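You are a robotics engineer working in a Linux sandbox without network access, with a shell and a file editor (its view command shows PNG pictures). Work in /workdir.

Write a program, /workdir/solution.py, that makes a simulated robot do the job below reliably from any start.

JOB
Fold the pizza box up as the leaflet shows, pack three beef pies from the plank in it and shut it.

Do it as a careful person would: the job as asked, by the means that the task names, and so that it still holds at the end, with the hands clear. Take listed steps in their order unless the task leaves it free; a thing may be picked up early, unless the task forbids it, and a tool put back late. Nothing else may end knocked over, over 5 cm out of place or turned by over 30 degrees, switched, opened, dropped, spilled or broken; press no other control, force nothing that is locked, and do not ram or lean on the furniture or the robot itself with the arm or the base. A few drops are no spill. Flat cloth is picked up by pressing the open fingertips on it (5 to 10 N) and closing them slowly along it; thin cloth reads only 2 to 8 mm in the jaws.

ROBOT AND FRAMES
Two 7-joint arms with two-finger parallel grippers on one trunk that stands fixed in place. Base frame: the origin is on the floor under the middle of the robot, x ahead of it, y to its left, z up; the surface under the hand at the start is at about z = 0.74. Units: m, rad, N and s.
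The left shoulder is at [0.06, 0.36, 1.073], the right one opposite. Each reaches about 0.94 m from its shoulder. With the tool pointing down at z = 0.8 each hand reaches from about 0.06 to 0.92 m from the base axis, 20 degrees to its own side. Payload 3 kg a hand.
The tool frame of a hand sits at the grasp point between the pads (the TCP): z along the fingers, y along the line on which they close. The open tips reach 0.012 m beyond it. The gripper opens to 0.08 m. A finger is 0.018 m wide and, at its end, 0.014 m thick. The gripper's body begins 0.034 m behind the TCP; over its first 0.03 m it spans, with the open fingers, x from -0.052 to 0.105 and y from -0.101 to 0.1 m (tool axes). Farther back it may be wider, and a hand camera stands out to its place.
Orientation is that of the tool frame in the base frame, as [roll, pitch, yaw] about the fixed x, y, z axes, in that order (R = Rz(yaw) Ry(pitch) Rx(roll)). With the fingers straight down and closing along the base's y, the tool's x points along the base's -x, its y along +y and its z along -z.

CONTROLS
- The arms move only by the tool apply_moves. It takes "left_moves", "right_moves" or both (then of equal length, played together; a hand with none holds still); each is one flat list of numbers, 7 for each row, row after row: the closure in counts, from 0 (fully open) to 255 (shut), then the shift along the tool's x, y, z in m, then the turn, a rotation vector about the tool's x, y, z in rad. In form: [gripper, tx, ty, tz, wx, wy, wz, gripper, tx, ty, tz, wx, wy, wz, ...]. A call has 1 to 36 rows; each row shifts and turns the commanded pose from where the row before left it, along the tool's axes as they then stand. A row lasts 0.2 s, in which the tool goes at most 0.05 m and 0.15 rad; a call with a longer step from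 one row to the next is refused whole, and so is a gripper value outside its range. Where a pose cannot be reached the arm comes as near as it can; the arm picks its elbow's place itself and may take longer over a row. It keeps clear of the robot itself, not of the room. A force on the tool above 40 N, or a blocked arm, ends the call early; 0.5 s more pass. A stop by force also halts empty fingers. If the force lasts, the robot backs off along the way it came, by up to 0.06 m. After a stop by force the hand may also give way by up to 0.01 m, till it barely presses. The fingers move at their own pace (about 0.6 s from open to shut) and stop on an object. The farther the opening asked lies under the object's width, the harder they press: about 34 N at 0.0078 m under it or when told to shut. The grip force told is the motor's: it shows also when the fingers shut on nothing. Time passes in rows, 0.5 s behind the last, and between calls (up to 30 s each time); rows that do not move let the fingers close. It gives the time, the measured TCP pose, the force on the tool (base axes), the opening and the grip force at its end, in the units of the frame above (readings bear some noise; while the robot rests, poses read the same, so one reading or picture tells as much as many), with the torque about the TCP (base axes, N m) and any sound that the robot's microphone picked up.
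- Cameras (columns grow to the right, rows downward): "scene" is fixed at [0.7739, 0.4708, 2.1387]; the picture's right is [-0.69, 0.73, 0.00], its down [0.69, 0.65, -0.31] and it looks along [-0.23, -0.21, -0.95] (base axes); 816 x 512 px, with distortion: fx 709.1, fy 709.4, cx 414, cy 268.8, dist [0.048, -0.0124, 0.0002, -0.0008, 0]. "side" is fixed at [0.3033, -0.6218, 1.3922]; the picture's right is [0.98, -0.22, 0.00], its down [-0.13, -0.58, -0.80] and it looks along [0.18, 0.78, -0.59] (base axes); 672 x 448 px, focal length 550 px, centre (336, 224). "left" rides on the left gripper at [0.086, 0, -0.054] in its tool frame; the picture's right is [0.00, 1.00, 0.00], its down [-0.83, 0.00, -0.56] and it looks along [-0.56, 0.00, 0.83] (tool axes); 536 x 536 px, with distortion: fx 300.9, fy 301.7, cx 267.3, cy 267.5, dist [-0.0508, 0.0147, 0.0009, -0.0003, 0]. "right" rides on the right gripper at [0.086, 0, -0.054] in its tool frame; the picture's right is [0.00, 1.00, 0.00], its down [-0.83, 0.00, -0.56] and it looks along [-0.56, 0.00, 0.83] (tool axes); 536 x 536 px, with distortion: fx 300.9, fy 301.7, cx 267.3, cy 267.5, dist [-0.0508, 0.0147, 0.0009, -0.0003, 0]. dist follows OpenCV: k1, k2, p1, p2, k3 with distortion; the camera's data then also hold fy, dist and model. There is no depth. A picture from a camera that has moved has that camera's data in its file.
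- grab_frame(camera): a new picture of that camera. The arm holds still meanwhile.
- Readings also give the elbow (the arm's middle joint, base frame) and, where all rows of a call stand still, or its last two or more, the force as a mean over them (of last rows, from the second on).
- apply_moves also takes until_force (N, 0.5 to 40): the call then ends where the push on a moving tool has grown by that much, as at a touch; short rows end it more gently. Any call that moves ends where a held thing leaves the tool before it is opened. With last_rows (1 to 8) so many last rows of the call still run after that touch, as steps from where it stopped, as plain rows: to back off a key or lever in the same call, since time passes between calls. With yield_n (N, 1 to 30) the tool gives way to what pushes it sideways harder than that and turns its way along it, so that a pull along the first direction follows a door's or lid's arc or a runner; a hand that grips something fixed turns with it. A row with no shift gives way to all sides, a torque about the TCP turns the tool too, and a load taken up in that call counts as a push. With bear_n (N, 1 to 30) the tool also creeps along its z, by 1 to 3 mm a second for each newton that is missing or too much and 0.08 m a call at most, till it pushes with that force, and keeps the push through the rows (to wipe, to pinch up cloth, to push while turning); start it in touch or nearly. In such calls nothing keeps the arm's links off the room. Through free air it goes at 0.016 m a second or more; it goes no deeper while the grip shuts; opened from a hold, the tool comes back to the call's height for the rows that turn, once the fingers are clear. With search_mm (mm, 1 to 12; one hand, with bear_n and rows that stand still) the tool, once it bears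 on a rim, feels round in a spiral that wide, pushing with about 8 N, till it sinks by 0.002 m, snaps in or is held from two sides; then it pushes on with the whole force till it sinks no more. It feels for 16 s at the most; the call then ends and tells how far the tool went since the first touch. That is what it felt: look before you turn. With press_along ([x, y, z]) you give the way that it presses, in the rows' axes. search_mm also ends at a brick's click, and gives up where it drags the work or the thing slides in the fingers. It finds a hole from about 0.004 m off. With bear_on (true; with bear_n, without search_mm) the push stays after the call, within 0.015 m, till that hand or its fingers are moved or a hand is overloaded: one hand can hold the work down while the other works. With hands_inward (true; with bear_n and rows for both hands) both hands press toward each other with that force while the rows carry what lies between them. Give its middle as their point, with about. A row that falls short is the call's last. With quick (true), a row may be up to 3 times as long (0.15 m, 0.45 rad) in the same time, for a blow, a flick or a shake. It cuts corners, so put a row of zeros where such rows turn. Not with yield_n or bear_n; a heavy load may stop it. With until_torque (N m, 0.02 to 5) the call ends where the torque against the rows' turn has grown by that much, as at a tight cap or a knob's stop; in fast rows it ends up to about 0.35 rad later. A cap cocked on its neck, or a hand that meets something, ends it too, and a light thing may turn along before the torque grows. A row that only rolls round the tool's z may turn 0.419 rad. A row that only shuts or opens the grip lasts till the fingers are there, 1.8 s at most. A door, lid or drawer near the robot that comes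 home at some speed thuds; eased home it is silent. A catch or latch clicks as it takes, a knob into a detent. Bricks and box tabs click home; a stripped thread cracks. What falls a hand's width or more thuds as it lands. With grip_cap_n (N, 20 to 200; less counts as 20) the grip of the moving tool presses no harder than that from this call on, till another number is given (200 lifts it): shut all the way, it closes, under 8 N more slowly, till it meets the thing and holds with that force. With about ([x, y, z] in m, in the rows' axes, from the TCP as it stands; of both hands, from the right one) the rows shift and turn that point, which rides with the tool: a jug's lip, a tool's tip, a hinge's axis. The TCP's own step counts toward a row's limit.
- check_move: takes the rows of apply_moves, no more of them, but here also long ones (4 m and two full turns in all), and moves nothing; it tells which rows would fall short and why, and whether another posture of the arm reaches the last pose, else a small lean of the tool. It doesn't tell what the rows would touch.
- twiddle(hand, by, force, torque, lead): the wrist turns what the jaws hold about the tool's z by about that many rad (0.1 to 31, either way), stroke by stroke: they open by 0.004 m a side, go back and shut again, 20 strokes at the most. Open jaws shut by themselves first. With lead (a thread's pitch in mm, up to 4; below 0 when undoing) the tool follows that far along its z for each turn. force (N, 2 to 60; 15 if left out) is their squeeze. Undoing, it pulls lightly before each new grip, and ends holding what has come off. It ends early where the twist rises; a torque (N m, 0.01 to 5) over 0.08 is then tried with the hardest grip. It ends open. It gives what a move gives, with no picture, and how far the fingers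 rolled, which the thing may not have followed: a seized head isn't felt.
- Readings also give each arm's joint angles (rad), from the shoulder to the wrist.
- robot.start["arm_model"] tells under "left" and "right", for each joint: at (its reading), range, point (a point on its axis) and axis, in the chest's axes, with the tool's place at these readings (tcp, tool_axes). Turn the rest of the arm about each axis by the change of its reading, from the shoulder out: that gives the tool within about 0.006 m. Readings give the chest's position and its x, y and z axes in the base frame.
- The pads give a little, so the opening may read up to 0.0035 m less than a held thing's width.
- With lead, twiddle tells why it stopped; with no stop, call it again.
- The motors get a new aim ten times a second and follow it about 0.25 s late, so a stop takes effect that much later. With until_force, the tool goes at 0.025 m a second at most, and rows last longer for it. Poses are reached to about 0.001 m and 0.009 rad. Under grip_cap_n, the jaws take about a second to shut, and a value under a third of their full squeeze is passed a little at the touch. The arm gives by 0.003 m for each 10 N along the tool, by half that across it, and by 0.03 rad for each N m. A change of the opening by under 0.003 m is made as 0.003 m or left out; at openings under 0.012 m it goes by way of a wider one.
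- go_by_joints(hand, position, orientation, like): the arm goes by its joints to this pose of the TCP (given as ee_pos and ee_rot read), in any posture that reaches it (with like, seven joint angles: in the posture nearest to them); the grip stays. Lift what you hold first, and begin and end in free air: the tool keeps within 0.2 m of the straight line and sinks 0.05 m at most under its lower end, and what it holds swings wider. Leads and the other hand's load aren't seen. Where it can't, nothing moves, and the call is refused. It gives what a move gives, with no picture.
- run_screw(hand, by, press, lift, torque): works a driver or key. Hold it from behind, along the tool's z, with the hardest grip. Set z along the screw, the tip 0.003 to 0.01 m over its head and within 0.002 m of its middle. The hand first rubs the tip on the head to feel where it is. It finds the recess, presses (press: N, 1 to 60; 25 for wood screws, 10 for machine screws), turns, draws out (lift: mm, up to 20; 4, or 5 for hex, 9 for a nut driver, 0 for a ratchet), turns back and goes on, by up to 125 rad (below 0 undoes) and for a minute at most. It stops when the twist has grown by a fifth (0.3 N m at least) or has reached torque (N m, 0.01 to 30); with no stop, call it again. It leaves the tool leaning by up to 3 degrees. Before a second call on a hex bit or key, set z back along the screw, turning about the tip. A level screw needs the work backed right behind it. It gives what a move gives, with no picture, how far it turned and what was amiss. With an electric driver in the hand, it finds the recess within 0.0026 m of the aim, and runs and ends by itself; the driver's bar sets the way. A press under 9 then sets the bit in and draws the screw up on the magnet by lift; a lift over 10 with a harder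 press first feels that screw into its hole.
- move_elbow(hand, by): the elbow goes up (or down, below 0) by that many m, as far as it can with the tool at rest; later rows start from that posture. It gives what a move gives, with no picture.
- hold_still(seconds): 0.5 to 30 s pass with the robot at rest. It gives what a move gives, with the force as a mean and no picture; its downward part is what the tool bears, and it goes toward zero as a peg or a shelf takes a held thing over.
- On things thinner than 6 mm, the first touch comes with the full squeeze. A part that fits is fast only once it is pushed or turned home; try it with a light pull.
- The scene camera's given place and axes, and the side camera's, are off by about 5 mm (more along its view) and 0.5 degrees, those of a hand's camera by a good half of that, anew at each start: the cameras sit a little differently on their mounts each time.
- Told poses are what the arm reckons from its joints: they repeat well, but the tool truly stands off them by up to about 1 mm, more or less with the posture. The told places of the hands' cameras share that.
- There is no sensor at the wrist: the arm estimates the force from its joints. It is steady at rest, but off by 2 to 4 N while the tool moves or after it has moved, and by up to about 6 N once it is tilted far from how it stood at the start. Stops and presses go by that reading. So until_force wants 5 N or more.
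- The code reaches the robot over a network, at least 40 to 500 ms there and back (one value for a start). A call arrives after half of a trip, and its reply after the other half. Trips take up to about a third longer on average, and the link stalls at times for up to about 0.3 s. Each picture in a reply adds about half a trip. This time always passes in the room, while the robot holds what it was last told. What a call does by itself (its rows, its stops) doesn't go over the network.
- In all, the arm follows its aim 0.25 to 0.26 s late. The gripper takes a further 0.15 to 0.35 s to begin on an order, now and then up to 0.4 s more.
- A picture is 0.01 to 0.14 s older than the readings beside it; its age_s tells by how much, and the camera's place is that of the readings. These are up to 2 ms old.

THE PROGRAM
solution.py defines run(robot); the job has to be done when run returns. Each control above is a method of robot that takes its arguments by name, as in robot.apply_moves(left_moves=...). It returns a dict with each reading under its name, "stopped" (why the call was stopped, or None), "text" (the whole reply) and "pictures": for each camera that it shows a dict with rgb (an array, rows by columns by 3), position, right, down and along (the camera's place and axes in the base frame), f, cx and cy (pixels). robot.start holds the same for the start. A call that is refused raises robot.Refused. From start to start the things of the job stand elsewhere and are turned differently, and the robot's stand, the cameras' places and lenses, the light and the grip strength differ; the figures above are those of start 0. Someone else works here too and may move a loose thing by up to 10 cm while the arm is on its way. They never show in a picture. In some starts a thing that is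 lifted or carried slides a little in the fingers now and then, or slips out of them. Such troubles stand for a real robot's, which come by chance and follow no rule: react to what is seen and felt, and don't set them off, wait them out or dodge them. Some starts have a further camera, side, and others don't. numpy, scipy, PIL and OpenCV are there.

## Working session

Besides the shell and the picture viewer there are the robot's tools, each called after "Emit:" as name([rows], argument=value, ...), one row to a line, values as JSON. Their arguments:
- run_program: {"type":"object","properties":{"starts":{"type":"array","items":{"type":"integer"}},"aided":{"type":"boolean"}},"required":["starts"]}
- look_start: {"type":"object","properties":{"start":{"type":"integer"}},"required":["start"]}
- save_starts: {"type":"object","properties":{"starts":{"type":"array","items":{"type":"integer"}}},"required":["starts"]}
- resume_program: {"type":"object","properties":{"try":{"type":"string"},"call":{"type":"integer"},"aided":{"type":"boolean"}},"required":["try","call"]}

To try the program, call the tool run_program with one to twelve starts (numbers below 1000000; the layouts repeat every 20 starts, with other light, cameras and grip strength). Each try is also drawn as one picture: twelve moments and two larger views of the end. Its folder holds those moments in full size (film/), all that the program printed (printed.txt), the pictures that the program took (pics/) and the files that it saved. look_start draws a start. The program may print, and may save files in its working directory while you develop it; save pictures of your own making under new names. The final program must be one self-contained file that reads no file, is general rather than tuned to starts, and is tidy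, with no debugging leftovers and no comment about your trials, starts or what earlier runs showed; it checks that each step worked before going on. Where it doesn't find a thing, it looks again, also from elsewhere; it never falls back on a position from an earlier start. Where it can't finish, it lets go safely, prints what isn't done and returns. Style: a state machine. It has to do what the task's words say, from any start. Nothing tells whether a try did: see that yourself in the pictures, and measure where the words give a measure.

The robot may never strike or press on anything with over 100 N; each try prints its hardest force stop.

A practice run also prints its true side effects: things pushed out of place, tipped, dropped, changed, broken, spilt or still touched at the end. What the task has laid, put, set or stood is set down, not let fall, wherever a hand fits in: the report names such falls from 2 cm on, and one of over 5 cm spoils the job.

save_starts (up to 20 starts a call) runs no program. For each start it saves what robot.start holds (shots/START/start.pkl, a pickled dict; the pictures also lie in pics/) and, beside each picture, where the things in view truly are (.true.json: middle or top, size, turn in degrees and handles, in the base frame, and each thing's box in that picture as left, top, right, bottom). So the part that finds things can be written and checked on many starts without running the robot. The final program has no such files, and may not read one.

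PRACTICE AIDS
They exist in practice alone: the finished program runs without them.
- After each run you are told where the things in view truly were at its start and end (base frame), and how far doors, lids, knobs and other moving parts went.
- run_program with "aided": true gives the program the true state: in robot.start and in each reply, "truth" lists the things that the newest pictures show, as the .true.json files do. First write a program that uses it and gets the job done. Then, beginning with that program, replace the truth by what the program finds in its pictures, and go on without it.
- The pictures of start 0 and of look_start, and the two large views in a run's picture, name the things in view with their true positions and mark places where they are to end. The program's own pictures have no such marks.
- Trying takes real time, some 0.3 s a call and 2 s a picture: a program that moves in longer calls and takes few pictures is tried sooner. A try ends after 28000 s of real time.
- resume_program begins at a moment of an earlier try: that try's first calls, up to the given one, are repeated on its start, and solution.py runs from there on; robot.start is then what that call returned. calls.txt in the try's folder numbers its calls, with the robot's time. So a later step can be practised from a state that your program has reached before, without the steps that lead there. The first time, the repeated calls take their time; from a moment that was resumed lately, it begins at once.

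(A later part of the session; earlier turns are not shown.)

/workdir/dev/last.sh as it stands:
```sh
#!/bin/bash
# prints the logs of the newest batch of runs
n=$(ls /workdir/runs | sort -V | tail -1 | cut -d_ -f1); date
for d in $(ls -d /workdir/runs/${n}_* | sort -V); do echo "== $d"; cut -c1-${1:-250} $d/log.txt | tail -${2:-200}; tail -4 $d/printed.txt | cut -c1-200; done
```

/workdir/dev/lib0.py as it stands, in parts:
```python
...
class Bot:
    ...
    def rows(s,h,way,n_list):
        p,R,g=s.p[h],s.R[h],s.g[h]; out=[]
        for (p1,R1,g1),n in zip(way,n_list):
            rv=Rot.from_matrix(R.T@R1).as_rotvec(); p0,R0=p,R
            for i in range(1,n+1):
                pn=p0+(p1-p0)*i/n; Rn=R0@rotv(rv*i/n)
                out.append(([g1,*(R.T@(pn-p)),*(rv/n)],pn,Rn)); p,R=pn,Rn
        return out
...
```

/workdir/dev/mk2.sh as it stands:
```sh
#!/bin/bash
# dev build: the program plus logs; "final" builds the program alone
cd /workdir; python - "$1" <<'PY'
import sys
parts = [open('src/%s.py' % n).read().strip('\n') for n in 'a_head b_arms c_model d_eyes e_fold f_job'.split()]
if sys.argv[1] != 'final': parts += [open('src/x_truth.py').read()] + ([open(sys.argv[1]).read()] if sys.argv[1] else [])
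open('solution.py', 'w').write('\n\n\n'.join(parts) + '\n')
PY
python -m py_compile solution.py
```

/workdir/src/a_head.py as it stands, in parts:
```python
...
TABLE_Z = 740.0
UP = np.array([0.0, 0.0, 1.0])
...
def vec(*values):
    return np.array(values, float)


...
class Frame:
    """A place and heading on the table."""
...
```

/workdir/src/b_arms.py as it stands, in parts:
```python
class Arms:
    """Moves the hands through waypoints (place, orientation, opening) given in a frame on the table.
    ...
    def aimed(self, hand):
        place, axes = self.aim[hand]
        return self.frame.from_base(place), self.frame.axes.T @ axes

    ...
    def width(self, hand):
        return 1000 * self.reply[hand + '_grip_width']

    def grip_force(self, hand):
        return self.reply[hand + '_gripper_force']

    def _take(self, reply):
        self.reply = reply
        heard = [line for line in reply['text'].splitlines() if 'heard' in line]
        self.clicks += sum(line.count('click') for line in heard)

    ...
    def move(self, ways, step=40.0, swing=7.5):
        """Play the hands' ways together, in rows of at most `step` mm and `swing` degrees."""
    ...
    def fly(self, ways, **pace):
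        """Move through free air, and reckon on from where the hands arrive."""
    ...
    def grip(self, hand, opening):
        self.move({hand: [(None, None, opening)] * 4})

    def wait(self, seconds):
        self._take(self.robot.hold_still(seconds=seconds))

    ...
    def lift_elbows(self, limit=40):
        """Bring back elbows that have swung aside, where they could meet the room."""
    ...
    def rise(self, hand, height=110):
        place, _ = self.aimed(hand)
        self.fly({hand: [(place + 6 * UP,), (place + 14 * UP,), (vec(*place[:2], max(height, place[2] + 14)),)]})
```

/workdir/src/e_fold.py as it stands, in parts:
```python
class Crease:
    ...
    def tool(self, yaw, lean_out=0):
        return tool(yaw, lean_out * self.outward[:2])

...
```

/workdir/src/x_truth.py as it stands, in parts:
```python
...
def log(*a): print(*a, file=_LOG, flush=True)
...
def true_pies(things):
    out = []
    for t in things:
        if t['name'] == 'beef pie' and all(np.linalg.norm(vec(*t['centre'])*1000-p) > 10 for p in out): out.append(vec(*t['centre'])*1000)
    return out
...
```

Emit:
run_program(starts=[30,22,35,21], aided=true)

```text
start 30: the program ran to its end; ended at 70 s after 41 calls; force stops 0; side effects: pz pie broken; picture: runs/089_start30/film.png
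truly, at the start (base frame, m): pizza box middle [0.606, 0.196, 0.741], turned 171.0 degrees; beef pie middle [0.68, 0.505, 0.766], turned -94.0 degrees; pizza box inside top [0.606, 0.194, 0.743], turned 171.0 degrees; beef pie middle [0.581, 0.499, 0.766], turned -54.0 degrees; beef pie middle [0.484, 0.517, 0.766], turned -14.0 degrees; pizza box back wall middle [0.588, 0.077, 0.741], turned to -0.0 degrees (shut 90.0, open 0.0); pizza box right back ear middle [0.474, 0.095, 0.741], turned to 0.0 degrees (shut 90.0, open 0.0); pizza box right side middle [0.492, 0.214, 0.741], turned to 0.0 degrees (shut 90.0, open 0.0); pizza box left back ear middle [0.702, 0.06, 0.741], turned to 0.0 degrees (shut 90.0, open 0.0); pizza box lid middle [0.57, -0.037, 0.741], turned to 0.0 degrees (shut 90.0, open 0.0); plank middle [0.581, 0.505, 0.746], turned 86.0 degrees; pizza box left side middle [0.72, 0.178, 0.741], turned to 0.0 degrees (shut 90.0, open 0.0); pizza box right front ear middle [0.511, 0.335, 0.741], turned to -0.0 degrees (shut 90.0, open 0.0); pizza box right lid wing middle [0.465, -0.024, 0.741], turned to 0.0 degrees (shut 90.0, open 0.0); pizza box left lid wing middle [0.674, -0.057, 0.741], turned to 0.0 degrees (shut 90.0, open 0.0); pizza box front wall middle [0.625, 0.315, 0.741], turned to -0.0 degrees (shut 90.0, open 0.0)
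truly, at the end (base frame, m): pizza box middle [0.606, 0.196, 0.741], turned 171.0 degrees; beef pie middle [0.581, 0.499, 0.766], turned -54.0 degrees; pizza box inside top [0.606, 0.194, 0.743], turned 171.0 degrees; beef pie middle [0.679, 0.505, 0.766], turned -94.0 degrees; beef pie middle [0.483, 0.517, 0.766], turned -15.0 degrees; plank middle [0.581, 0.505, 0.746], turned 86.0 degrees; pizza box right front ear middle [0.511, 0.335, 0.741], turned to -0.0 degrees (shut 90.0, open 0.0); pizza box inner wall middle [0.633, 0.369, 0.741], turned to 0.0 degrees (shut 90.0, open 0.0); pizza box wall top middle [0.629, 0.342, 0.741], turned to -0.0 degrees (shut 90.0, open 0.0); pizza box front wall middle [0.625, 0.315, 0.741], turned to -0.0 degrees (shut 90.0, open 0.0); pizza box lid flap middle [0.553, -0.147, 0.741], turned to 0.0 degrees (shut 90.0, open 0.0); pizza box right side middle [0.492, 0.214, 0.741], turned to 0.0 degrees (shut 90.0, open 0.0); pizza box right lid wing middle [0.465, -0.024, 0.741], turned to 0.0 degrees (shut 90.0, open 0.0); pizza box lid middle [0.57, -0.037, 0.741], turned to 0.0 degrees (shut 90.0, open 0.0); pizza box left front ear middle [0.739, 0.299, 0.741], turned to -0.0 degrees (shut 90.0, open 0.0); pizza box left lid wing middle [0.674, -0.057, 0.741], turned to 0.0 degrees (shut 90.0, open 0.0)
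truly, parts that move: pizza box back wall turns from 90 (shut) to 0 (open) degrees: -0 at the start, -0 to -0 on the way, -0 at the end; pizza box right back ear turns from 90 (shut) to 0 (open) degrees: 0 at the start, 0 to 0 on the way, 0 at the end; pizza box right side turns from 90 (shut) to 0 (open) degrees: 0 at the start, 0 to 0 on the way, 0 at the end; pizza box left back ear turns from 90 (shut) to 0 (open) degrees: 0 at the start, 0 to 0 on the way, 0 at the end; pizza box lid turns from 90 (shut) to 0 (open) degrees: 0 at the start, 0 to 0 on the way, 0 at the end; pizza box left side turns from 90 (shut) to 0 (open) degrees: 0 at the start, 0 to 0 on the way, 0 at the end; pizza box right front ear turns from 90 (shut) to 0 (open) degrees: -0 at the start, -0 to -0 on the way, -0 at the end; pizza box right lid wing turns from 90 (shut) to 0 (open) degrees: 0 at the start, 0 to 0 on the way, 0 at the end

start 22: the program ran to its end; ended at 67 s after 42 calls; force stops 0; side effects: pz pie broken; picture: runs/089_start22/film.png
truly, at the start (base frame, m): pizza box middle [0.652, 0.174, 0.741], turned 174.0 degrees; beef pie middle [0.641, 0.607, 0.766], turned 166.0 degrees; pizza box inside top [0.652, 0.172, 0.743], turned 174.0 degrees; beef pie middle [0.544, 0.626, 0.766], turned 126.0 degrees; beef pie middle [0.446, 0.621, 0.766], turned 86.0 degrees; pizza box right back ear middle [0.524, 0.067, 0.741], turned to 0.0 degrees (shut 90.0, open 0.0); pizza box right side middle [0.537, 0.187, 0.741], turned to 0.0 degrees (shut 90.0, open 0.0); pizza box right front ear middle [0.551, 0.309, 0.741], turned to -0.0 degrees (shut 90.0, open 0.0); pizza box right lid wing middle [0.52, -0.052, 0.741], turned to 0.0 degrees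 (shut 90.0, open 0.0); pizza box back wall middle [0.639, 0.054, 0.741], turned to -0.0 degrees (shut 90.0, open 0.0); pizza box lid middle [0.626, -0.061, 0.741], turned to 0.0 degrees (shut 90.0, open 0.0); plank middle [0.544, 0.62, 0.746], turned -94.0 degrees; pizza box inner wall middle [0.672, 0.348, 0.741], turned to 0.0 degrees (shut 90.0, open 0.0); pizza box wall top middle [0.669, 0.321, 0.741], turned to -0.0 degrees (shut 90.0, open 0.0); pizza box front wall middle [0.666, 0.294, 0.741], turned to -0.0 degrees (shut 90.0, open 0.0); pizza box left back ear middle [0.753, 0.042, 0.741], turned to 0.0 degrees (shut 90.0, open 0.0)
truly, at the end (base frame, m): pizza box middle [0.652, 0.174, 0.741], turned 174.0 degrees; beef pie middle [0.643, 0.607, 0.766], turned 165.0 degrees; pizza box inside top [0.652, 0.172, 0.743], turned 174.0 degrees; beef pie middle [0.445, 0.621, 0.766], turned 86.0 degrees; beef pie middle [0.543, 0.627, 0.766], turned 126.0 degrees; plank middle [0.544, 0.62, 0.746], turned -94.0 degrees; pizza box lid flap middle [0.613, -0.171, 0.741], turned to 0.0 degrees (shut 90.0, open 0.0); pizza box right lid wing middle [0.52, -0.052, 0.741], turned to 0.0 degrees (shut 90.0, open 0.0); pizza box inner wall middle [0.672, 0.348, 0.741], turned to 0.0 degrees (shut 90.0, open 0.0); pizza box right front ear middle [0.551, 0.309, 0.741], turned to -0.0 degrees (shut 90.0, open 0.0); pizza box wall top middle [0.669, 0.321, 0.741], turned to -0.0 degrees (shut 90.0, open 0.0); pizza box lid middle [0.626, -0.061, 0.741], turned to 0.0 degrees (shut 90.0, open 0.0); pizza box front wall middle [0.666, 0.294, 0.741], turned to -0.0 degrees (shut 90.0, open 0.0); pizza box right back ear middle [0.524, 0.067, 0.741], turned to 0.0 degrees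 (shut 90.0, open 0.0); pizza box left lid wing middle [0.73, -0.076, 0.741], turned to 0.0 degrees (shut 90.0, open 0.0); pizza box left front ear middle [0.781, 0.283, 0.741], turned to -0.0 degrees (shut 90.0, open 0.0)
truly, parts that move: pizza box right back ear turns from 90 (shut) to 0 (open) degrees: 0 at the start, 0 to 0 on the way, 0 at the end; pizza box right side turns from 90 (shut) to 0 (open) degrees: 0 at the start, 0 to 0 on the way, 0 at the end; pizza box right front ear turns from 90 (shut) to 0 (open) degrees: -0 at the start, -0 to -0 on the way, -0 at the end; pizza box right lid wing turns from 90 (shut) to 0 (open) degrees: 0 at the start, 0 to 0 on the way, 0 at the end; pizza box back wall turns from 90 (shut) to 0 (open) degrees: -0 at the start, -0 to -0 on the way, -0 at the end; pizza box lid turns from 90 (shut) to 0 (open) degrees: 0 at the start, 0 to 0 on the way, 0 at the end; pizza box inner wall turns from 90 (shut) to 0 (open) degrees: 0 at the start, 0 to 0 on the way, 0 at the end; pizza box wall top turns from 90 (shut) to 0 (open) degrees: -0 at the start, -0 to -0 on the way, -0 at the end

start 35: the program ran to its end; ended at 62 s after 44 calls; force stops 0; side effects: none; picture: runs/089_start35/film.png
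truly, at the start (base frame, m): pizza box middle [0.387, 0.09, 0.741], turned -175.0 degrees; beef pie middle [0.513, 0.53, 0.766], turned -144.0 degrees; pizza box inside top [0.387, 0.088, 0.743], turned -175.0 degrees; beef pie middle [0.377, 0.388, 0.766], turned 136.0 degrees; beef pie middle [0.436, 0.467, 0.766], turned 176.0 degrees; pizza box back wall middle [0.398, -0.03, 0.741], turned to -0.0 degrees (shut 90.0, open 0.0); pizza box left side middle [0.503, 0.101, 0.741], turned to 0.0 degrees (shut 90.0, open 0.0); pizza box left back ear middle [0.513, -0.019, 0.741], turned to 0.0 degrees (shut 90.0, open 0.0); pizza box right side middle [0.272, 0.08, 0.741], turned to 0.0 degrees (shut 90.0, open 0.0); plank middle [0.441, 0.463, 0.746], turned -44.0 degrees; pizza box right back ear middle [0.283, -0.04, 0.741], turned to 0.0 degrees (shut 90.0, open 0.0); pizza box front wall middle [0.376, 0.21, 0.741], turned to -0.0 degrees (shut 90.0, open 0.0); pizza box wall top middle [0.374, 0.238, 0.741], turned to -0.0 degrees (shut 90.0, open 0.0); pizza box left front ear middle [0.491, 0.223, 0.741], turned to -0.0 degrees (shut 90.0, open 0.0); pizza box lid middle [0.409, -0.145, 0.741], turned to 0.0 degrees (shut 90.0, open 0.0); pizza box right front ear middle [0.261, 0.201, 0.741], turned to -0.0 degrees (shut 90.0, open 0.0)
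truly, at the end (base frame, m): pizza box middle [0.387, 0.09, 0.741], turned -175.0 degrees; pizza box inside top [0.387, 0.088, 0.743], turned -175.0 degrees; beef pie middle [0.437, 0.467, 0.766], turned 176.0 degrees; beef pie middle [0.512, 0.53, 0.766], turned -144.0 degrees; plank middle [0.441, 0.463, 0.746], turned -44.0 degrees; pizza box lid flap middle [0.419, -0.256, 0.741], turned to 0.0 degrees (shut 90.0, open 0.0); pizza box lid middle [0.409, -0.145, 0.741], turned to 0.0 degrees (shut 90.0, open 0.0); pizza box left lid wing middle [0.515, -0.139, 0.741], turned to 0.0 degrees (shut 90.0, open 0.0); pizza box right lid wing middle [0.304, -0.158, 0.741], turned to 0.0 degrees (shut 90.0, open 0.0); pizza box inner wall middle [0.371, 0.264, 0.741], turned to 0.0 degrees (shut 90.0, open 0.0); pizza box left front ear middle [0.491, 0.223, 0.741], turned to -0.0 degrees (shut 90.0, open 0.0); box leaflet middle [0.692, -0.086, 0.873], turned -95.0 degrees; pizza box back wall middle [0.398, -0.03, 0.741], turned to -0.0 degrees (shut 90.0, open 0.0); pizza box wall top middle [0.374, 0.238, 0.741], turned to -0.0 degrees (shut 90.0, open 0.0); pizza box left back ear middle [0.513, -0.019, 0.741], turned to 0.0 degrees (shut 90.0, open 0.0); pizza box right back ear middle [0.283, -0.04, 0.741], turned to 0.0 degrees (shut 90.0, open 0.0)
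truly, parts that move: pizza box back wall turns from 90 (shut) to 0 (open) degrees: -0 at the start, -0 to -0 on the way, -0 at the end; pizza box left side turns from 90 (shut) to 0 (open) degrees: 0 at the start, 0 to 0 on the way, 0 at the end; pizza box left back ear turns from 90 (shut) to 0 (open) degrees: 0 at the start, 0 to 0 on the way, 0 at the end; pizza box right side turns from 90 (shut) to 0 (open) degrees: 0 at the start, 0 to 0 on the way, 0 at the end; pizza box right back ear turns from 90 (shut) to 0 (open) degrees: 0 at the start, 0 to 0 on the way, 0 at the end; pizza box front wall turns from 90 (shut) to 0 (open) degrees: -0 at the start, -0 to -0 on the way, -0 at the end; pizza box wall top turns from 90 (shut) to 0 (open) degrees: -0 at the start, -0 to -0 on the way, -0 at the end; pizza box left front ear turns from 90 (shut) to 0 (open) degrees: -0 at the start, -0 to -0 on the way, -0 at the end

start 21: the program ran to its end; ended at 71 s after 41 calls; force stops 0; side effects: none; picture: runs/089_start21/film.png
truly, at the start (base frame, m): pizza box middle [0.531, 0.166, 0.741], turned -172.0 degrees; beef pie middle [0.501, 0.479, 0.766], turned 73.0 degrees; pizza box inside top [0.532, 0.165, 0.743], turned -172.0 degrees; beef pie middle [0.689, 0.423, 0.766], turned 153.0 degrees; beef pie middle [0.598, 0.463, 0.766], turned 113.0 degrees; pizza box back wall middle [0.549, 0.047, 0.741], turned to -0.0 degrees (shut 90.0, open 0.0); pizza box left back ear middle [0.663, 0.064, 0.741], turned to 0.0 degrees (shut 90.0, open 0.0); pizza box lid middle [0.565, -0.068, 0.741], turned to 0.0 degrees (shut 90.0, open 0.0); pizza box left lid wing middle [0.671, -0.055, 0.741], turned to 0.0 degrees (shut 90.0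, open 0.0); pizza box right back ear middle [0.434, 0.031, 0.741], turned to 0.0 degrees (shut 90.0, open 0.0); pizza box right lid wing middle [0.461, -0.086, 0.741], turned to 0.0 degrees (shut 90.0, open 0.0); pizza box left side middle [0.646, 0.183, 0.741], turned to 0.0 degrees (shut 90.0, open 0.0); box leaflet middle [0.888, 0.053, 0.873], turned -96.0 degrees; pizza box lid flap middle [0.581, -0.177, 0.741], turned to 0.0 degrees (shut 90.0, open 0.0); plank middle [0.596, 0.457, 0.746], turned -107.0 degrees; pizza box right side middle [0.417, 0.15, 0.741], turned to 0.0 degrees (shut 90.0, open 0.0)
truly, at the end (base frame, m): pizza box middle [0.531, 0.166, 0.741], turned -172.0 degrees; beef pie middle [0.689, 0.423, 0.766], turned 154.0 degrees; pizza box inside top [0.532, 0.165, 0.743], turned -172.0 degrees; beef pie middle [0.599, 0.462, 0.766], turned 113.0 degrees; beef pie middle [0.502, 0.478, 0.766], turned 74.0 degrees; plank middle [0.596, 0.457, 0.746], turned -107.0 degrees; pizza box inner wall middle [0.506, 0.339, 0.741], turned to 0.0 degrees (shut 90.0, open 0.0); pizza box wall top middle [0.51, 0.313, 0.741], turned to -0.0 degrees (shut 90.0, open 0.0); pizza box front wall middle [0.514, 0.286, 0.741], turned to -0.0 degrees (shut 90.0, open 0.0); pizza box left front ear middle [0.628, 0.304, 0.741], turned to -0.0 degrees (shut 90.0, open 0.0); pizza box right front ear middle [0.399, 0.271, 0.741], turned to -0.0 degrees (shut 90.0, open 0.0); pizza box lid flap middle [0.581, -0.177, 0.741], turned to 0.0 degrees (shut 90.0, open 0.0); pizza box right lid wing middle [0.461, -0.086, 0.741], turned to 0.0 degrees (shut 90.0, open 0.0); pizza box lid middle [0.565, -0.068, 0.741], turned to 0.0 degrees (shut 90.0, open 0.0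); pizza box left side middle [0.646, 0.183, 0.741], turned to 0.0 degrees (shut 90.0, open 0.0); pizza box right side middle [0.417, 0.15, 0.741], turned to 0.0 degrees (shut 90.0, open 0.0)
truly, parts that move: pizza box back wall turns from 90 (shut) to 0 (open) degrees: -0 at the start, -0 to -0 on the way, -0 at the end; pizza box left back ear turns from 90 (shut) to 0 (open) degrees: 0 at the start, 0 to 0 on the way, 0 at the end; pizza box lid turns from 90 (shut) to 0 (open) degrees: 0 at the start, 0 to 0 on the way, 0 at the end; pizza box left lid wing turns from 90 (shut) to 0 (open) degrees: 0 at the start, 0 to 0 on the way, 0 at the end; pizza box right back ear turns from 90 (shut) to 0 (open) degrees: 0 at the start, 0 to 0 on the way, 0 at the end; pizza box right lid wing turns from 90 (shut) to 0 (open) degrees: 0 at the start, 0 to 0 on the way, 0 at the end; pizza box left side turns from 90 (shut) to 0 (open) degrees: 0 at the start, 0 to 0 on the way, 0 at the end; pizza box lid flap turns from 90 (shut) to 0 (open) degrees: 0 at the start, 0 to 0 on the way, 0 at the end
```

```bash
cd /workdir; dev/last.sh 260; grep grip runs/089_start30/trace.txt | cut -c1-120
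```

```text
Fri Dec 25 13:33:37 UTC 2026
== /workdir/runs/089_start21
pies [689. 423. 766.] [598. 463. 766.] [501. 479. 766.]
(58, 52, 48) 58.0/0.1 52.4/1.2 47.4/3.4 47.4/3.7 47.4/3.6 [{'centre': [0.689, 0.423, 0.801], 'size': [0.056, 0.056, 0.028], 'yaw': 154.0, 'tilt': 0}]
(58, 54, 50, 46.5) 58.3/0.0 52.4/0.4 49.9/1.8 46.4/4.0 46.4/4.7 46.4/3.7 [{'centre': [0.598, 0.462, 0.8], 'size': [0.056, 0.056, 0.028], 'yaw': 113.0, 'tilt': 0}]
(56, 47) 56.3/0.1 47.9/2.2 47.9/3.1 47.9/2.7 [{'centre': [0.502, 0.479, 0.802], 'size': [0.056, 0.056, 0.028], 'yaw': 74.0, 'tilt': 0}]
== /workdir/runs/089_start22
pies [641. 607. 766.] [446. 621. 766.] [544. 626. 766.]
(58, 52, 48) 58.0/0.0 52.2/0.4 48.3/0.1 45.3/18.2 48.1/1.5 [{'centre': [0.642, 0.608, 0.798], 'size': [0.056, 0.056, 0.028], 'yaw': 166.0, 'tilt': 0}]
(58, 54, 50, 46.5) 58.2/0.0 52.7/1.1 49.5/2.3 46.0/4.5 46.0/4.7 46.0/5.1 [{'centre': [0.445, 0.621, 0.801], 'size': [0.056, 0.056, 0.028], 'yaw': 86.0, 'tilt': 0}]
(56, 47) 56.1/0.0 43.7/2.4 47.1/1.3 47.1/1.6 [{'centre': [0.544, 0.626, 0.8], 'size': [0.056, 0.056, 0.028], 'yaw': 126.0, 'tilt': 0}]
== /workdir/runs/089_start30
pies [581. 499. 766.] [680. 505. 766.] [484. 517. 766.]
(58, 52, 48) 58.1/0.0 52.3/0.0 47.6/3.6 47.6/3.6 47.6/3.1 [{'centre': [0.581, 0.499, 0.801], 'size': [0.056, 0.056, 0.028], 'yaw': -54.0, 'tilt': 0}]
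(58, 54, 50, 46.5) 58.5/0.0 52.6/1.1 48.4/2.6 46.8/1.5 46.8/1.8 46.8/1.4 [{'centre': [0.68, 0.505, 0.801], 'size': [0.056, 0.056, 0.028], 'yaw': -94.0, 'tilt': 0}]
(56, 47) 55.4/0.1 47.2/1.5 47.2/1.5 47.2/1.3 [{'centre': [0.483, 0.517, 0.8], 'size': [0.056, 0.056, 0.028], 'yaw': -14.0, 'tilt': 0}]
== /workdir/runs/089_start35
pies [377. 388. 766.] [436. 467. 766.] [513. 530. 766.]
(58, 52, 48) 58.0/0.1 52.0/0.1 47.6/2.3 47.6/2.5 47.6/2.6 [{'centre': [0.377, 0.388, 0.801], 'size': [0.056, 0.056, 0.028], 'yaw': 136.0, 'tilt': 0}]
(58, 54, 50, 46.5) 57.7/0.1 53.8/0.2 49.4/2.3 46.3/4.9 46.3/3.9 46.3/4.7 [{'centre': [0.437, 0.467, 0.801], 'size': [0.056, 0.056, 0.028], 'yaw': 176.0, 'tilt': 0}]
(56, 47) 55.4/0.4 46.5/3.8 46.5/4.3 46.5/3.8 [{'centre': [0.512, 0.53, 0.801], 'size': [0.056, 0.056, 0.028], 'yaw': -144.0, 'tilt': 0}]
10 grip l[581 499 30] e[-0.1 0.2 0.1] F[1 -1 -1] w58 g0 elb -3 -10 y417 
13 grip l[581 499 30] e[-0.2 0.3 0 ] F[1 -1 -1] w52 g0 elb -3 -10 y417 
13 grip l[581 499 30] e[-0.2 0.3 0 ] F[1 -1 -1] w52 g0 elb -3 -10 y417 
16 grip l[581 499 30] e[-0.2 0.3 0 ] F[1 -1 -1] w48 g4 elb -3 -10 y417 
16 grip l[581 499 30] e[-0.2 0.3 0 ] F[1 -1 -1] w48 g4 elb -3 -10 y417 
23 grip l[581 499 29] e[-0.1 -0.1 -0.6] F[1 1 -1] w71 g0 elb -3 -10 y417 
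32 grip l[680 505 30] e[0.1 0 -0.1] F[2 0 -1] w58 g0 elb -3 -10 y419 
34 grip l[680 505 30] e[0.1 0 -0.1] F[1 0 -1] w53 g1 elb -3 -10 y419 
36 grip l[680 505 30] e[0.1 0 -0.2] F[2 0 -1] w48 g3 elb -3 -10 y419 
38 grip l[680 505 30] e[0.1 0 -0.2] F[2 0 -1] w47 g2 elb -3 -10 y419 
38 grip l[680 505 30] e[0.1 0 -0.2] F[2 0 -1] w47 g2 elb -3 -10 y419 
46 grip l[679 505 30] e[-0.6 0.5 0.1] F[-0 -0 -0] w71 g0 elb -3 -10 y419 
57 grip l[485 517 30] e[0.8 -0.1 0.4] F[0 -0 -1] w55 g0 elb -7 -10 y422 
60 grip l[484 518 30] e[0.1 0.5 0.4] F[1 -1 -1] w47 g2 elb -6 -10 y423 
60 grip l[484 518 30] e[0.1 0.5 0.4] F[1 -1 -1] w47 g2 elb -6 -10 y423 
68 grip l[484 517 30] e[0.5 0.2 -0.1] F[2 -0 -0] w70 g0 elb -6 -10 y423 
```

```bash
cd /workdir; grep -E "grip|run" runs/089_start22/trace.txt | cut -c1-100; sed -n 1,45p runs/089_start22/calls.txt | cut -c1-160; ls runs/089_start22/pics | head
```

```text
10 grip l[640 608 29] e[-1 0.5 -1.3] F[-1 -1 1] w58 g0 elb -14 -17 y453 
13 grip l[641 607 30] e[0 -0.2 -0.5] F[-0 -1 0] w52 g0 elb -13 -17 y453 
13 grip l[641 607 30] e[0 -0.2 -0.5] F[-0 -1 0] w52 g0 elb -13 -17 y453 
16 grip l[641 607 30] e[0.3 -0.1 0.2] F[-1 -1 1] w48 g0 elb -13 -17 y453 
16 grip l[641 607 30] e[0.3 -0.1 0.2] F[-1 -1 1] w48 g0 elb -13 -17 y453 
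23 grip l[641 607 30] e[0 -0.2 0.1] F[-1 0 0] w70 g0 elb -13 -17 y453 
32 grip l[447 621 30] e[0.6 0.2 -0.2] F[-0 -1 -1] w58 g0 elb -17 -17 y460 
34 grip l[447 621 30] e[0.6 0.1 -0.3] F[-0 -1 -1] w53 g1 elb -17 -17 y460 
36 grip l[447 621 30] e[0.6 0.1 -0.3] F[-0 -2 -1] w50 g2 elb -17 -17 y460 
36 grip l[447 621 30] e[0.6 0.1 -0.3] F[-0 -2 -1] w50 g2 elb -17 -17 y460 
38 grip l[447 621 30] e[0.6 0.1 -0.3] F[-0 -2 -1] w46 g4 elb -17 -17 y460 
38 grip l[447 621 30] e[0.6 0.1 -0.3] F[-0 -2 -1] w46 g4 elb -17 -17 y460 
45 grip l[446 621 29] e[0.1 -0.2 -0.6] F[-2 -0 2] w70 g0 elb -17 -17 y460 
55 grip l[544 626 30] e[0.5 0.3 0 ] F[-1 -0 1] w56 g0 elb -16 -17 y460 
59 grip l[544 626 30] e[0.3 -0.1 0 ] F[-1 -0 1] w44 g2 elb -16 -17 y460 
59 grip l[544 626 30] e[0.3 -0.1 0 ] F[-1 -0 1] w44 g2 elb -16 -17 y460 
66 grip l[544 626 30] e[-0.3 0.1 -0.3] F[-0 -0 1] w70 g0 elb -16 -17 y460 
1 2.5 s apply_moves
2 5.7 s apply_moves
3 7.1 s apply_moves
4 8.4 s apply_moves
5 10.2 s apply_moves
6 12.2 s apply_moves
7 13.1 s apply_moves
8 14.4 s apply_moves
9 16.2 s apply_moves
10 17.5 s hold_still
11 19.4 s apply_moves
12 19.7 s grab_frame
13 21.1 s apply_moves
14 23.0 s apply_moves
15 24.6 s apply_moves
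16 26.8 s apply_moves
17 28.2 s apply_moves
18 29.5 s apply_moves
19 31.5 s apply_moves
20 33.5 s apply_moves
21 34.9 s apply_moves
22 35.8 s apply_moves
23 37.2 s apply_moves
24 38.3 s apply_moves
25 39.6 s hold_still
26 41.7 s apply_moves
27 42.0 s grab_frame
28 43.4 s apply_moves
29 45.4 s apply_moves
30 47.0 s apply_moves
31 49.5 s apply_moves
32 51.7 s apply_moves
33 53.1 s apply_moves
34 55.0 s apply_moves
35 56.7 s apply_moves
36 58.7 s apply_moves
37 59.9 s hold_still
38 61.9 s apply_moves
39 62.2 s grab_frame
40 63.5 s apply_moves
41 65.5 s apply_moves
42 67.1 s apply_moves
000_left.json
000_left.png
000_right.json
000_right.png
000_scene.json
000_scene.png
000_side.json
000_side.png
015_left.json
015_left.png
```

```bash
cd /workdir; cat > dev/y1.py <<'EOF'
def run(robot):
    arms = Arms(robot); arms.frame = Frame(0,0,0)
    P = sorted(true_pies(robot.start['truth']), key=lambda p: p[1])
    arms.fly({'right': (vec(450,-250,250), tool(0))})
    def raw(w, n=1, dz=0):
        r = robot.apply_moves(left_moves=[round(255*(1-w/80)),0,0,dz/1000,0,0,0]*n); arms._take(r); arms.opening['left'] = w
        log('  order', w, n, dz, 't=%.1f %.1f/%.1f'%(r['time'], arms.width('left'), arms.grip_force('left')), r['stopped'])
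    def watch(n):
        out = []
        for i in range(n): arms.wait(.5); out.append('%.1f/%.1f'%(arms.width('left'), arms.grip_force('left')))
        log('   watch', *out)
    for p, seq in zip(P, [(58,52,48),(58,49),(56,47)]):
        pie = p - (0,0,TABLE_Z); hold = pie + 4*UP
        arms.fly({'left': [(vec(*arms.aimed('left')[0][:2], 160),), (vec(*pie[:2],130), tool(0), 76)]}); arms.lift_elbows()
        arms.fly({'left': [(vec(*pie[:2],90),), (hold+24*UP,)]}); arms.move({'left': (hold,)}, step=10)
        log('pie', p)
        arms.grip('left', seq[0])
        for w in seq[1:]: raw(w); watch(3)
        raw(w, 3, -10); watch(2); raw(w, 3, 10); watch(1)
        r = robot.grab_frame(camera='left')
        arms.grip('left', 70); arms.rise('left', 120)
EOF
dev/mk2.sh dev/y1.py
```

```text
(no output)
```

Emit:
run_program(starts=[30,22], aided=true)

```text
start 30: the program ran to its end; ended at 81 s after 53 calls; force stops 0; side effects: pz pie broken; picture: runs/090_start30/film.png
truly, at the start (base frame, m): pizza box middle [0.606, 0.196, 0.741], turned 171.0 degrees; beef pie middle [0.68, 0.505, 0.766], turned -94.0 degrees; pizza box inside top [0.606, 0.194, 0.743], turned 171.0 degrees; beef pie middle [0.581, 0.499, 0.766], turned -54.0 degrees; beef pie middle [0.484, 0.517, 0.766], turned -14.0 degrees; pizza box back wall middle [0.588, 0.077, 0.741], turned to -0.0 degrees (shut 90.0, open 0.0); pizza box right back ear middle [0.474, 0.095, 0.741], turned to 0.0 degrees (shut 90.0, open 0.0); pizza box right side middle [0.492, 0.214, 0.741], turned to 0.0 degrees (shut 90.0, open 0.0); pizza box left back ear middle [0.702, 0.06, 0.741], turned to 0.0 degrees (shut 90.0, open 0.0); pizza box lid middle [0.57, -0.037, 0.741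], turned to 0.0 degrees (shut 90.0, open 0.0); plank middle [0.581, 0.505, 0.746], turned 86.0 degrees; pizza box left side middle [0.72, 0.178, 0.741], turned to 0.0 degrees (shut 90.0, open 0.0); pizza box right front ear middle [0.511, 0.335, 0.741], turned to -0.0 degrees (shut 90.0, open 0.0); pizza box right lid wing middle [0.465, -0.024, 0.741], turned to 0.0 degrees (shut 90.0, open 0.0); pizza box left lid wing middle [0.674, -0.057, 0.741], turned to 0.0 degrees (shut 90.0, open 0.0); pizza box front wall middle [0.625, 0.315, 0.741], turned to -0.0 degrees (shut 90.0, open 0.0)
truly, at the end (base frame, m): pizza box middle [0.606, 0.196, 0.741], turned 171.0 degrees; beef pie middle [0.502, 0.494, 0.761], turned -13.0 degrees; pizza box inside top [0.606, 0.194, 0.743], turned 171.0 degrees; beef pie middle [0.581, 0.5, 0.766], turned -54.0 degrees; beef pie middle [0.68, 0.505, 0.766], turned -94.0 degrees; plank middle [0.581, 0.505, 0.746], turned 86.0 degrees; pizza box right front ear middle [0.511, 0.335, 0.741], turned to -0.0 degrees (shut 90.0, open 0.0); pizza box inner wall middle [0.633, 0.369, 0.741], turned to 0.0 degrees (shut 90.0, open 0.0); pizza box wall top middle [0.629, 0.342, 0.741], turned to -0.0 degrees (shut 90.0, open 0.0); pizza box front wall middle [0.625, 0.315, 0.741], turned to -0.0 degrees (shut 90.0, open 0.0); pizza box lid flap middle [0.553, -0.147, 0.741], turned to 0.0 degrees (shut 90.0, open 0.0); pizza box right side middle [0.492, 0.214, 0.741], turned to 0.0 degrees (shut 90.0, open 0.0); pizza box right lid wing middle [0.465, -0.024, 0.741], turned to 0.0 degrees (shut 90.0, open 0.0); pizza box lid middle [0.57, -0.037, 0.741], turned to 0.0 degrees (shut 90.0, open 0.0); pizza box left front ear middle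 [0.739, 0.299, 0.741], turned to -0.0 degrees (shut 90.0, open 0.0); pizza box left lid wing middle [0.674, -0.057, 0.741], turned to 0.0 degrees (shut 90.0, open 0.0)
truly, parts that move: pizza box back wall turns from 90 (shut) to 0 (open) degrees: -0 at the start, -0 to -0 on the way, -0 at the end; pizza box right back ear turns from 90 (shut) to 0 (open) degrees: 0 at the start, 0 to 0 on the way, 0 at the end; pizza box right side turns from 90 (shut) to 0 (open) degrees: 0 at the start, 0 to 0 on the way, 0 at the end; pizza box left back ear turns from 90 (shut) to 0 (open) degrees: 0 at the start, 0 to 0 on the way, 0 at the end; pizza box lid turns from 90 (shut) to 0 (open) degrees: 0 at the start, 0 to 0 on the way, 0 at the end; pizza box left side turns from 90 (shut) to 0 (open) degrees: 0 at the start, 0 to 0 on the way, 0 at the end; pizza box right front ear turns from 90 (shut) to 0 (open) degrees: -0 at the start, -0 to -0 on the way, -0 at the end; pizza box right lid wing turns from 90 (shut) to 0 (open) degrees: 0 at the start, 0 to 0 on the way, 0 at the end

start 22: the program ran to its end; ended at 78 s after 53 calls; force stops 0; side effects: none; picture: runs/090_start22/film.png
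truly, at the start (base frame, m): pizza box middle [0.652, 0.174, 0.741], turned 174.0 degrees; beef pie middle [0.641, 0.607, 0.766], turned 166.0 degrees; pizza box inside top [0.652, 0.172, 0.743], turned 174.0 degrees; beef pie middle [0.544, 0.626, 0.766], turned 126.0 degrees; beef pie middle [0.446, 0.621, 0.766], turned 86.0 degrees; pizza box right back ear middle [0.524, 0.067, 0.741], turned to 0.0 degrees (shut 90.0, open 0.0); pizza box right side middle [0.537, 0.187, 0.741], turned to 0.0 degrees (shut 90.0, open 0.0); pizza box right front ear middle [0.551, 0.309, 0.741], turned to -0.0 degrees (shut 90.0, open 0.0); pizza box right lid wing middle [0.52, -0.052, 0.741], turned to 0.0 degrees (shut 90.0, open 0.0); pizza box back wall middle [0.639, 0.054, 0.741], turned to -0.0 degrees (shut 90.0, open 0.0); pizza box lid middle [0.626, -0.061, 0.741], turned to 0.0 degrees (shut 90.0, open 0.0); plank middle [0.544, 0.62, 0.746], turned -94.0 degrees; pizza box inner wall middle [0.672, 0.348, 0.741], turned to 0.0 degrees (shut 90.0, open 0.0); pizza box wall top middle [0.669, 0.321, 0.741], turned to -0.0 degrees (shut 90.0, open 0.0); pizza box front wall middle [0.666, 0.294, 0.741], turned to -0.0 degrees (shut 90.0, open 0.0); pizza box left back ear middle [0.753, 0.042, 0.741], turned to 0.0 degrees (shut 90.0, open 0.0)
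truly, at the end (base frame, m): pizza box middle [0.652, 0.174, 0.741], turned 174.0 degrees; beef pie middle [0.641, 0.607, 0.766], turned 166.0 degrees; pizza box inside top [0.652, 0.172, 0.743], turned 174.0 degrees; beef pie middle [0.545, 0.626, 0.766], turned 126.0 degrees; beef pie middle [0.446, 0.622, 0.766], turned 86.0 degrees; plank middle [0.544, 0.62, 0.746], turned -94.0 degrees; pizza box lid flap middle [0.613, -0.171, 0.741], turned to 0.0 degrees (shut 90.0, open 0.0); pizza box right lid wing middle [0.52, -0.052, 0.741], turned to 0.0 degrees (shut 90.0, open 0.0); pizza box inner wall middle [0.672, 0.348, 0.741], turned to 0.0 degrees (shut 90.0, open 0.0); pizza box right front ear middle [0.551, 0.309, 0.741], turned to -0.0 degrees (shut 90.0, open 0.0); pizza box wall top middle [0.669, 0.321, 0.741], turned to -0.0 degrees (shut 90.0, open 0.0); pizza box lid middle [0.626, -0.061, 0.741], turned to 0.0 degrees (shut 90.0, open 0.0); pizza box front wall middle [0.666, 0.294, 0.741], turned to -0.0 degrees (shut 90.0, open 0.0); pizza box right back ear middle [0.524, 0.067, 0.741], turned to 0.0 degrees (shut 90.0, open 0.0); pizza box left lid wing middle [0.73, -0.076, 0.741], turned to 0.0 degrees (shut 90.0, open 0.0); pizza box left front ear middle [0.781, 0.283, 0.741], turned to -0.0 degrees (shut 90.0, open 0.0)
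truly, parts that move: pizza box right back ear turns from 90 (shut) to 0 (open) degrees: 0 at the start, 0 to 0 on the way, 0 at the end; pizza box right side turns from 90 (shut) to 0 (open) degrees: 0 at the start, 0 to 0 on the way, 0 at the end; pizza box right front ear turns from 90 (shut) to 0 (open) degrees: -0 at the start, -0 to -0 on the way, -0 at the end; pizza box right lid wing turns from 90 (shut) to 0 (open) degrees: 0 at the start, 0 to 0 on the way, 0 at the end; pizza box back wall turns from 90 (shut) to 0 (open) degrees: -0 at the start, -0 to -0 on the way, -0 at the end; pizza box lid turns from 90 (shut) to 0 (open) degrees: 0 at the start, 0 to 0 on the way, 0 at the end; pizza box inner wall turns from 90 (shut) to 0 (open) degrees: 0 at the start, 0 to 0 on the way, 0 at the end; pizza box wall top turns from 90 (shut) to 0 (open) degrees: -0 at the start, -0 to -0 on the way, -0 at the end
```

```bash
cd /workdir; dev/last.sh 260
```

```text
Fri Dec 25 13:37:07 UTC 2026
== /workdir/runs/090_start22
pie [641. 607. 766.]
  order 52 1 0 t=11.7 52.2/0.2 None
   watch 52.2/0.4 52.2/0.9 52.2/0.9
  order 48 1 0 t=16.8 42.3/10.0 stopped in row 1 (left hand): the held thing left the tool; the commanded pose is now the measured one
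   watch 47.6/0.4 48.3/1.8 48.3/1.5
  order 48 3 -10 t=22.1 48.3/1.4 None
   watch 48.3/0.8 48.3/0.8
  order 48 3 10 t=26.0 48.3/1.1 None
   watch 48.3/1.1
pie [446. 621. 766.]
  order 49 1 0 t=41.1 47.8/3.0 stopped in row 1 (left hand): the held thing left the tool; the commanded pose is now the measured one
   watch 47.8/3.1 47.8/3.5 47.8/3.2
  order 49 3 -10 t=46.3 47.8/3.2 None
   watch 47.8/3.9 47.8/3.2
  order 49 3 10 t=50.2 47.8/3.3 None
   watch 47.8/3.1
pie [544. 626. 766.]
  order 47 1 0 t=63.1 48.3/3.9 None
   watch 47.8/2.8 47.8/2.3 47.8/3.0
  order 47 3 -10 t=68.4 47.8/2.7 None
   watch 47.8/3.8 47.8/2.8
  order 47 3 10 t=72.4 48.1/3.3 None
   watch 47.8/2.4
== /workdir/runs/090_start30
pie [581. 499. 766.]
  order 52 1 0 t=11.1 45.2/9.1 stopped in row 1 (left hand): the held thing left the tool; the commanded pose is now the measured one
   watch 52.3/1.0 52.6/0.8 51.9/0.9
  order 48 1 0 t=16.5 44.9/21.7 stopped in row 1 (left hand): the held thing left the tool; the commanded pose is now the measured one
   watch 48.0/1.4 48.0/1.7 48.0/1.5
  order 48 3 -10 t=22.0 48.0/1.8 None
   watch 48.0/2.5 48.0/1.8
  order 48 3 10 t=26.2 48.0/2.5 None
   watch 48.0/2.4
pie [680. 505. 766.]
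  order 49 1 0 t=40.0 42.5/11.1 stopped in row 1 (left hand): the held thing left the tool; the commanded pose is now the measured one
   watch 48.8/0.6 49.1/1.8 49.1/1.6
  order 49 3 -10 t=45.5 48.8/1.5 None
   watch 48.8/1.3 48.8/1.7
  order 49 3 10 t=49.6 49.1/1.6 None
   watch 48.8/1.7
pie [484. 517. 766.]
  order 47 1 0 t=63.9 47.6/1.5 None
   watch 47.6/2.1 47.6/2.2 47.6/2.1
  order 47 3 -10 t=69.4 46.8/0.0 None
   watch 46.8/0.1 46.8/0.1
  order 47 3 10 t=73.5 46.4/0.0 None
   watch 46.8/0.2
```

```bash
cd /workdir; cat > dev/y1.py <<'EOF'
def run(robot):
    arms = Arms(robot); arms.frame = Frame(0,0,0)
    P = sorted(true_pies(robot.start['truth']), key=lambda p: p[1])
    arms.fly({'right': (vec(450,-250,250), tool(0))})
    def st(): return '%.1f/%.1f'%(arms.width('left'), arms.grip_force('left'))
    def raw(rows, **kw):
        t = arms.reply['time']
        r = robot.apply_moves(left_moves=[x for w, dz in rows for x in (round(255*(1-w/80)),0,0,dz/1000,0,0,0)], **kw); arms._take(r); arms.opening['left'] = rows[-1][0]
        return '%.1fs %s%s'%(r['time']-t, st(), ' STOP'+r['stopped'][14:17] if r['stopped'] else '')
    def watch(n):
        out = []
        for i in range(n): arms.wait(.5); out.append(st())
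        return ' '.join(out)
    methods = {'plain': lambda w: raw([(w,0)]),
               'moving': lambda w: raw([(w,.3),(w,-.3)]*4),
               'from76': lambda w: (raw([(76,0)]), raw([(w,0)]))[1],
               'cap': lambda w: raw([(w,0)], grip_cap_n=20)}
    for p, (name, w) in zip(P, [(('plain','moving'),51),(('from76','moving'),49),(('cap','cap'),50)]):
        pie = p - (0,0,TABLE_Z); hold = pie + 4*UP
        arms.fly({'left': [(vec(*arms.aimed('left')[0][:2], 160),), (vec(*pie[:2],130), tool(0), 76)]}); arms.lift_elbows()
        arms.fly({'left': [(vec(*pie[:2],90),), (hold+24*UP,)]}); arms.move({'left': (hold,)}, step=10)
        log('pie', p)
        for k in range(10):
            a = raw([(60,0)]); log('  ', name[k%2], w, a, '|', methods[name[k%2]](w), '|', watch(2))
        raw([(70,0)]); arms.rise('left', 120)
EOF
dev/mk2.sh dev/y1.py
```

```text
(no output)
```

Emit:
run_program(starts=[30,22], aided=true)

```text
start 30: the program ran to its end; ended at 205 s after 141 calls; force stops 0; side effects: none; picture: runs/091_start30/film.png
truly, at the start (base frame, m): pizza box middle [0.606, 0.196, 0.741], turned 171.0 degrees; beef pie middle [0.68, 0.505, 0.766], turned -94.0 degrees; pizza box inside top [0.606, 0.194, 0.743], turned 171.0 degrees; beef pie middle [0.581, 0.499, 0.766], turned -54.0 degrees; beef pie middle [0.484, 0.517, 0.766], turned -14.0 degrees; pizza box back wall middle [0.588, 0.077, 0.741], turned to -0.0 degrees (shut 90.0, open 0.0); pizza box right back ear middle [0.474, 0.095, 0.741], turned to 0.0 degrees (shut 90.0, open 0.0); pizza box right side middle [0.492, 0.214, 0.741], turned to 0.0 degrees (shut 90.0, open 0.0); pizza box left back ear middle [0.702, 0.06, 0.741], turned to 0.0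 degrees (shut 90.0, open 0.0); pizza box lid middle [0.57, -0.037, 0.741], turned to 0.0 degrees (shut 90.0, open 0.0); plank middle [0.581, 0.505, 0.746], turned 86.0 degrees; pizza box left side middle [0.72, 0.178, 0.741], turned to 0.0 degrees (shut 90.0, open 0.0); pizza box right front ear middle [0.511, 0.335, 0.741], turned to -0.0 degrees (shut 90.0, open 0.0); pizza box right lid wing middle [0.465, -0.024, 0.741], turned to 0.0 degrees (shut 90.0, open 0.0); pizza box left lid wing middle [0.674, -0.057, 0.741], turned to 0.0 degrees (shut 90.0, open 0.0); pizza box front wall middle [0.625, 0.315, 0.741], turned to -0.0 degrees (shut 90.0, open 0.0)
truly, at the end (base frame, m): pizza box middle [0.606, 0.196, 0.741], turned 171.0 degrees; beef pie middle [0.679, 0.505, 0.766], turned -94.0 degrees; pizza box inside top [0.606, 0.194, 0.743], turned 171.0 degrees; beef pie middle [0.581, 0.499, 0.766], turned -54.0 degrees; beef pie middle [0.483, 0.517, 0.766], turned -15.0 degrees; plank middle [0.581, 0.505, 0.746], turned 86.0 degrees; pizza box right front ear middle [0.511, 0.335, 0.741], turned to -0.0 degrees (shut 90.0, open 0.0); pizza box inner wall middle [0.633, 0.369, 0.741], turned to 0.0 degrees (shut 90.0, open 0.0); pizza box wall top middle [0.629, 0.342, 0.741], turned to -0.0 degrees (shut 90.0, open 0.0); pizza box front wall middle [0.625, 0.315, 0.741], turned to -0.0 degrees (shut 90.0, open 0.0); pizza box lid flap middle [0.553, -0.147, 0.741], turned to 0.0 degrees (shut 90.0, open 0.0); pizza box right side middle [0.492, 0.214, 0.741], turned to 0.0 degrees (shut 90.0, open 0.0); pizza box right lid wing middle [0.465, -0.024, 0.741], turned to 0.0 degrees (shut 90.0, open 0.0); pizza box lid middle [0.57, -0.037, 0.741], turned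 to 0.0 degrees (shut 90.0, open 0.0); pizza box left front ear middle [0.739, 0.299, 0.741], turned to -0.0 degrees (shut 90.0, open 0.0); pizza box left lid wing middle [0.674, -0.057, 0.741], turned to 0.0 degrees (shut 90.0, open 0.0)
truly, parts that move: pizza box back wall turns from 90 (shut) to 0 (open) degrees: -0 at the start, -0 to -0 on the way, -0 at the end; pizza box right back ear turns from 90 (shut) to 0 (open) degrees: 0 at the start, 0 to 0 on the way, 0 at the end; pizza box right side turns from 90 (shut) to 0 (open) degrees: 0 at the start, 0 to 0 on the way, 0 at the end; pizza box left back ear turns from 90 (shut) to 0 (open) degrees: 0 at the start, 0 to 0 on the way, 0 at the end; pizza box lid turns from 90 (shut) to 0 (open) degrees: 0 at the start, 0 to 0 on the way, 0 at the end; pizza box left side turns from 90 (shut) to 0 (open) degrees: 0 at the start, 0 to 0 on the way, 0 at the end; pizza box right front ear turns from 90 (shut) to 0 (open) degrees: -0 at the start, -0 to -0 on the way, -0 at the end; pizza box right lid wing turns from 90 (shut) to 0 (open) degrees: 0 at the start, 0 to 0 on the way, 0 at the end

start 22: the program ran to its end; ended at 197 s after 141 calls; force stops 0; side effects: none; picture: runs/091_start22/film.png
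truly, at the start (base frame, m): pizza box middle [0.652, 0.174, 0.741], turned 174.0 degrees; beef pie middle [0.641, 0.607, 0.766], turned 166.0 degrees; pizza box inside top [0.652, 0.172, 0.743], turned 174.0 degrees; beef pie middle [0.544, 0.626, 0.766], turned 126.0 degrees; beef pie middle [0.446, 0.621, 0.766], turned 86.0 degrees; pizza box right back ear middle [0.524, 0.067, 0.741], turned to 0.0 degrees (shut 90.0, open 0.0); pizza box right side middle [0.537, 0.187, 0.741], turned to 0.0 degrees (shut 90.0, open 0.0); pizza box right front ear middle [0.551, 0.309, 0.741], turned to -0.0 degrees (shut 90.0, open 0.0); pizza box right lid wing middle [0.52, -0.052, 0.741], turned to 0.0 degrees (shut 90.0, open 0.0); pizza box back wall middle [0.639, 0.054, 0.741], turned to -0.0 degrees (shut 90.0, open 0.0); pizza box lid middle [0.626, -0.061, 0.741], turned to 0.0 degrees (shut 90.0, open 0.0); plank middle [0.544, 0.62, 0.746], turned -94.0 degrees; pizza box inner wall middle [0.672, 0.348, 0.741], turned to 0.0 degrees (shut 90.0, open 0.0); pizza box wall top middle [0.669, 0.321, 0.741], turned to -0.0 degrees (shut 90.0, open 0.0); pizza box front wall middle [0.666, 0.294, 0.741], turned to -0.0 degrees (shut 90.0, open 0.0); pizza box left back ear middle [0.753, 0.042, 0.741], turned to 0.0 degrees (shut 90.0, open 0.0)
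truly, at the end (base frame, m): pizza box middle [0.652, 0.174, 0.741], turned 174.0 degrees; beef pie middle [0.641, 0.607, 0.766], turned 166.0 degrees; pizza box inside top [0.652, 0.172, 0.743], turned 174.0 degrees; beef pie middle [0.544, 0.626, 0.766], turned 126.0 degrees; beef pie middle [0.446, 0.621, 0.766], turned 86.0 degrees; plank middle [0.544, 0.62, 0.746], turned -94.0 degrees; pizza box lid flap middle [0.613, -0.171, 0.741], turned to 0.0 degrees (shut 90.0, open 0.0); pizza box right lid wing middle [0.52, -0.052, 0.741], turned to 0.0 degrees (shut 90.0, open 0.0); pizza box inner wall middle [0.672, 0.348, 0.741], turned to 0.0 degrees (shut 90.0, open 0.0); pizza box right front ear middle [0.551, 0.309, 0.741], turned to -0.0 degrees (shut 90.0, open 0.0); pizza box wall top middle [0.669, 0.321, 0.741], turned to -0.0 degrees (shut 90.0, open 0.0); pizza box lid middle [0.626, -0.061, 0.741], turned to 0.0 degrees (shut 90.0, open 0.0); pizza box front wall middle [0.666, 0.294, 0.741], turned to -0.0 degrees (shut 90.0, open 0.0); pizza box right back ear middle [0.524, 0.067, 0.741], turned to 0.0 degrees (shut 90.0, open 0.0); pizza box left lid wing middle [0.73, -0.076, 0.741], turned to 0.0 degrees (shut 90.0, open 0.0); pizza box left front ear middle [0.781, 0.283, 0.741], turned to -0.0 degrees (shut 90.0, open 0.0)
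truly, parts that move: pizza box right back ear turns from 90 (shut) to 0 (open) degrees: 0 at the start, 0 to 0 on the way, 0 at the end; pizza box right side turns from 90 (shut) to 0 (open) degrees: 0 at the start, 0 to 0 on the way, 0 at the end; pizza box right front ear turns from 90 (shut) to 0 (open) degrees: -0 at the start, -0 to -0 on the way, -0 at the end; pizza box right lid wing turns from 90 (shut) to 0 (open) degrees: 0 at the start, 0 to 0 on the way, 0 at the end; pizza box back wall turns from 90 (shut) to 0 (open) degrees: -0 at the start, -0 to -0 on the way, -0 at the end; pizza box lid turns from 90 (shut) to 0 (open) degrees: 0 at the start, 0 to 0 on the way, 0 at the end; pizza box inner wall turns from 90 (shut) to 0 (open) degrees: 0 at the start, 0 to 0 on the way, 0 at the end; pizza box wall top turns from 90 (shut) to 0 (open) degrees: -0 at the start, -0 to -0 on the way, -0 at the end
```

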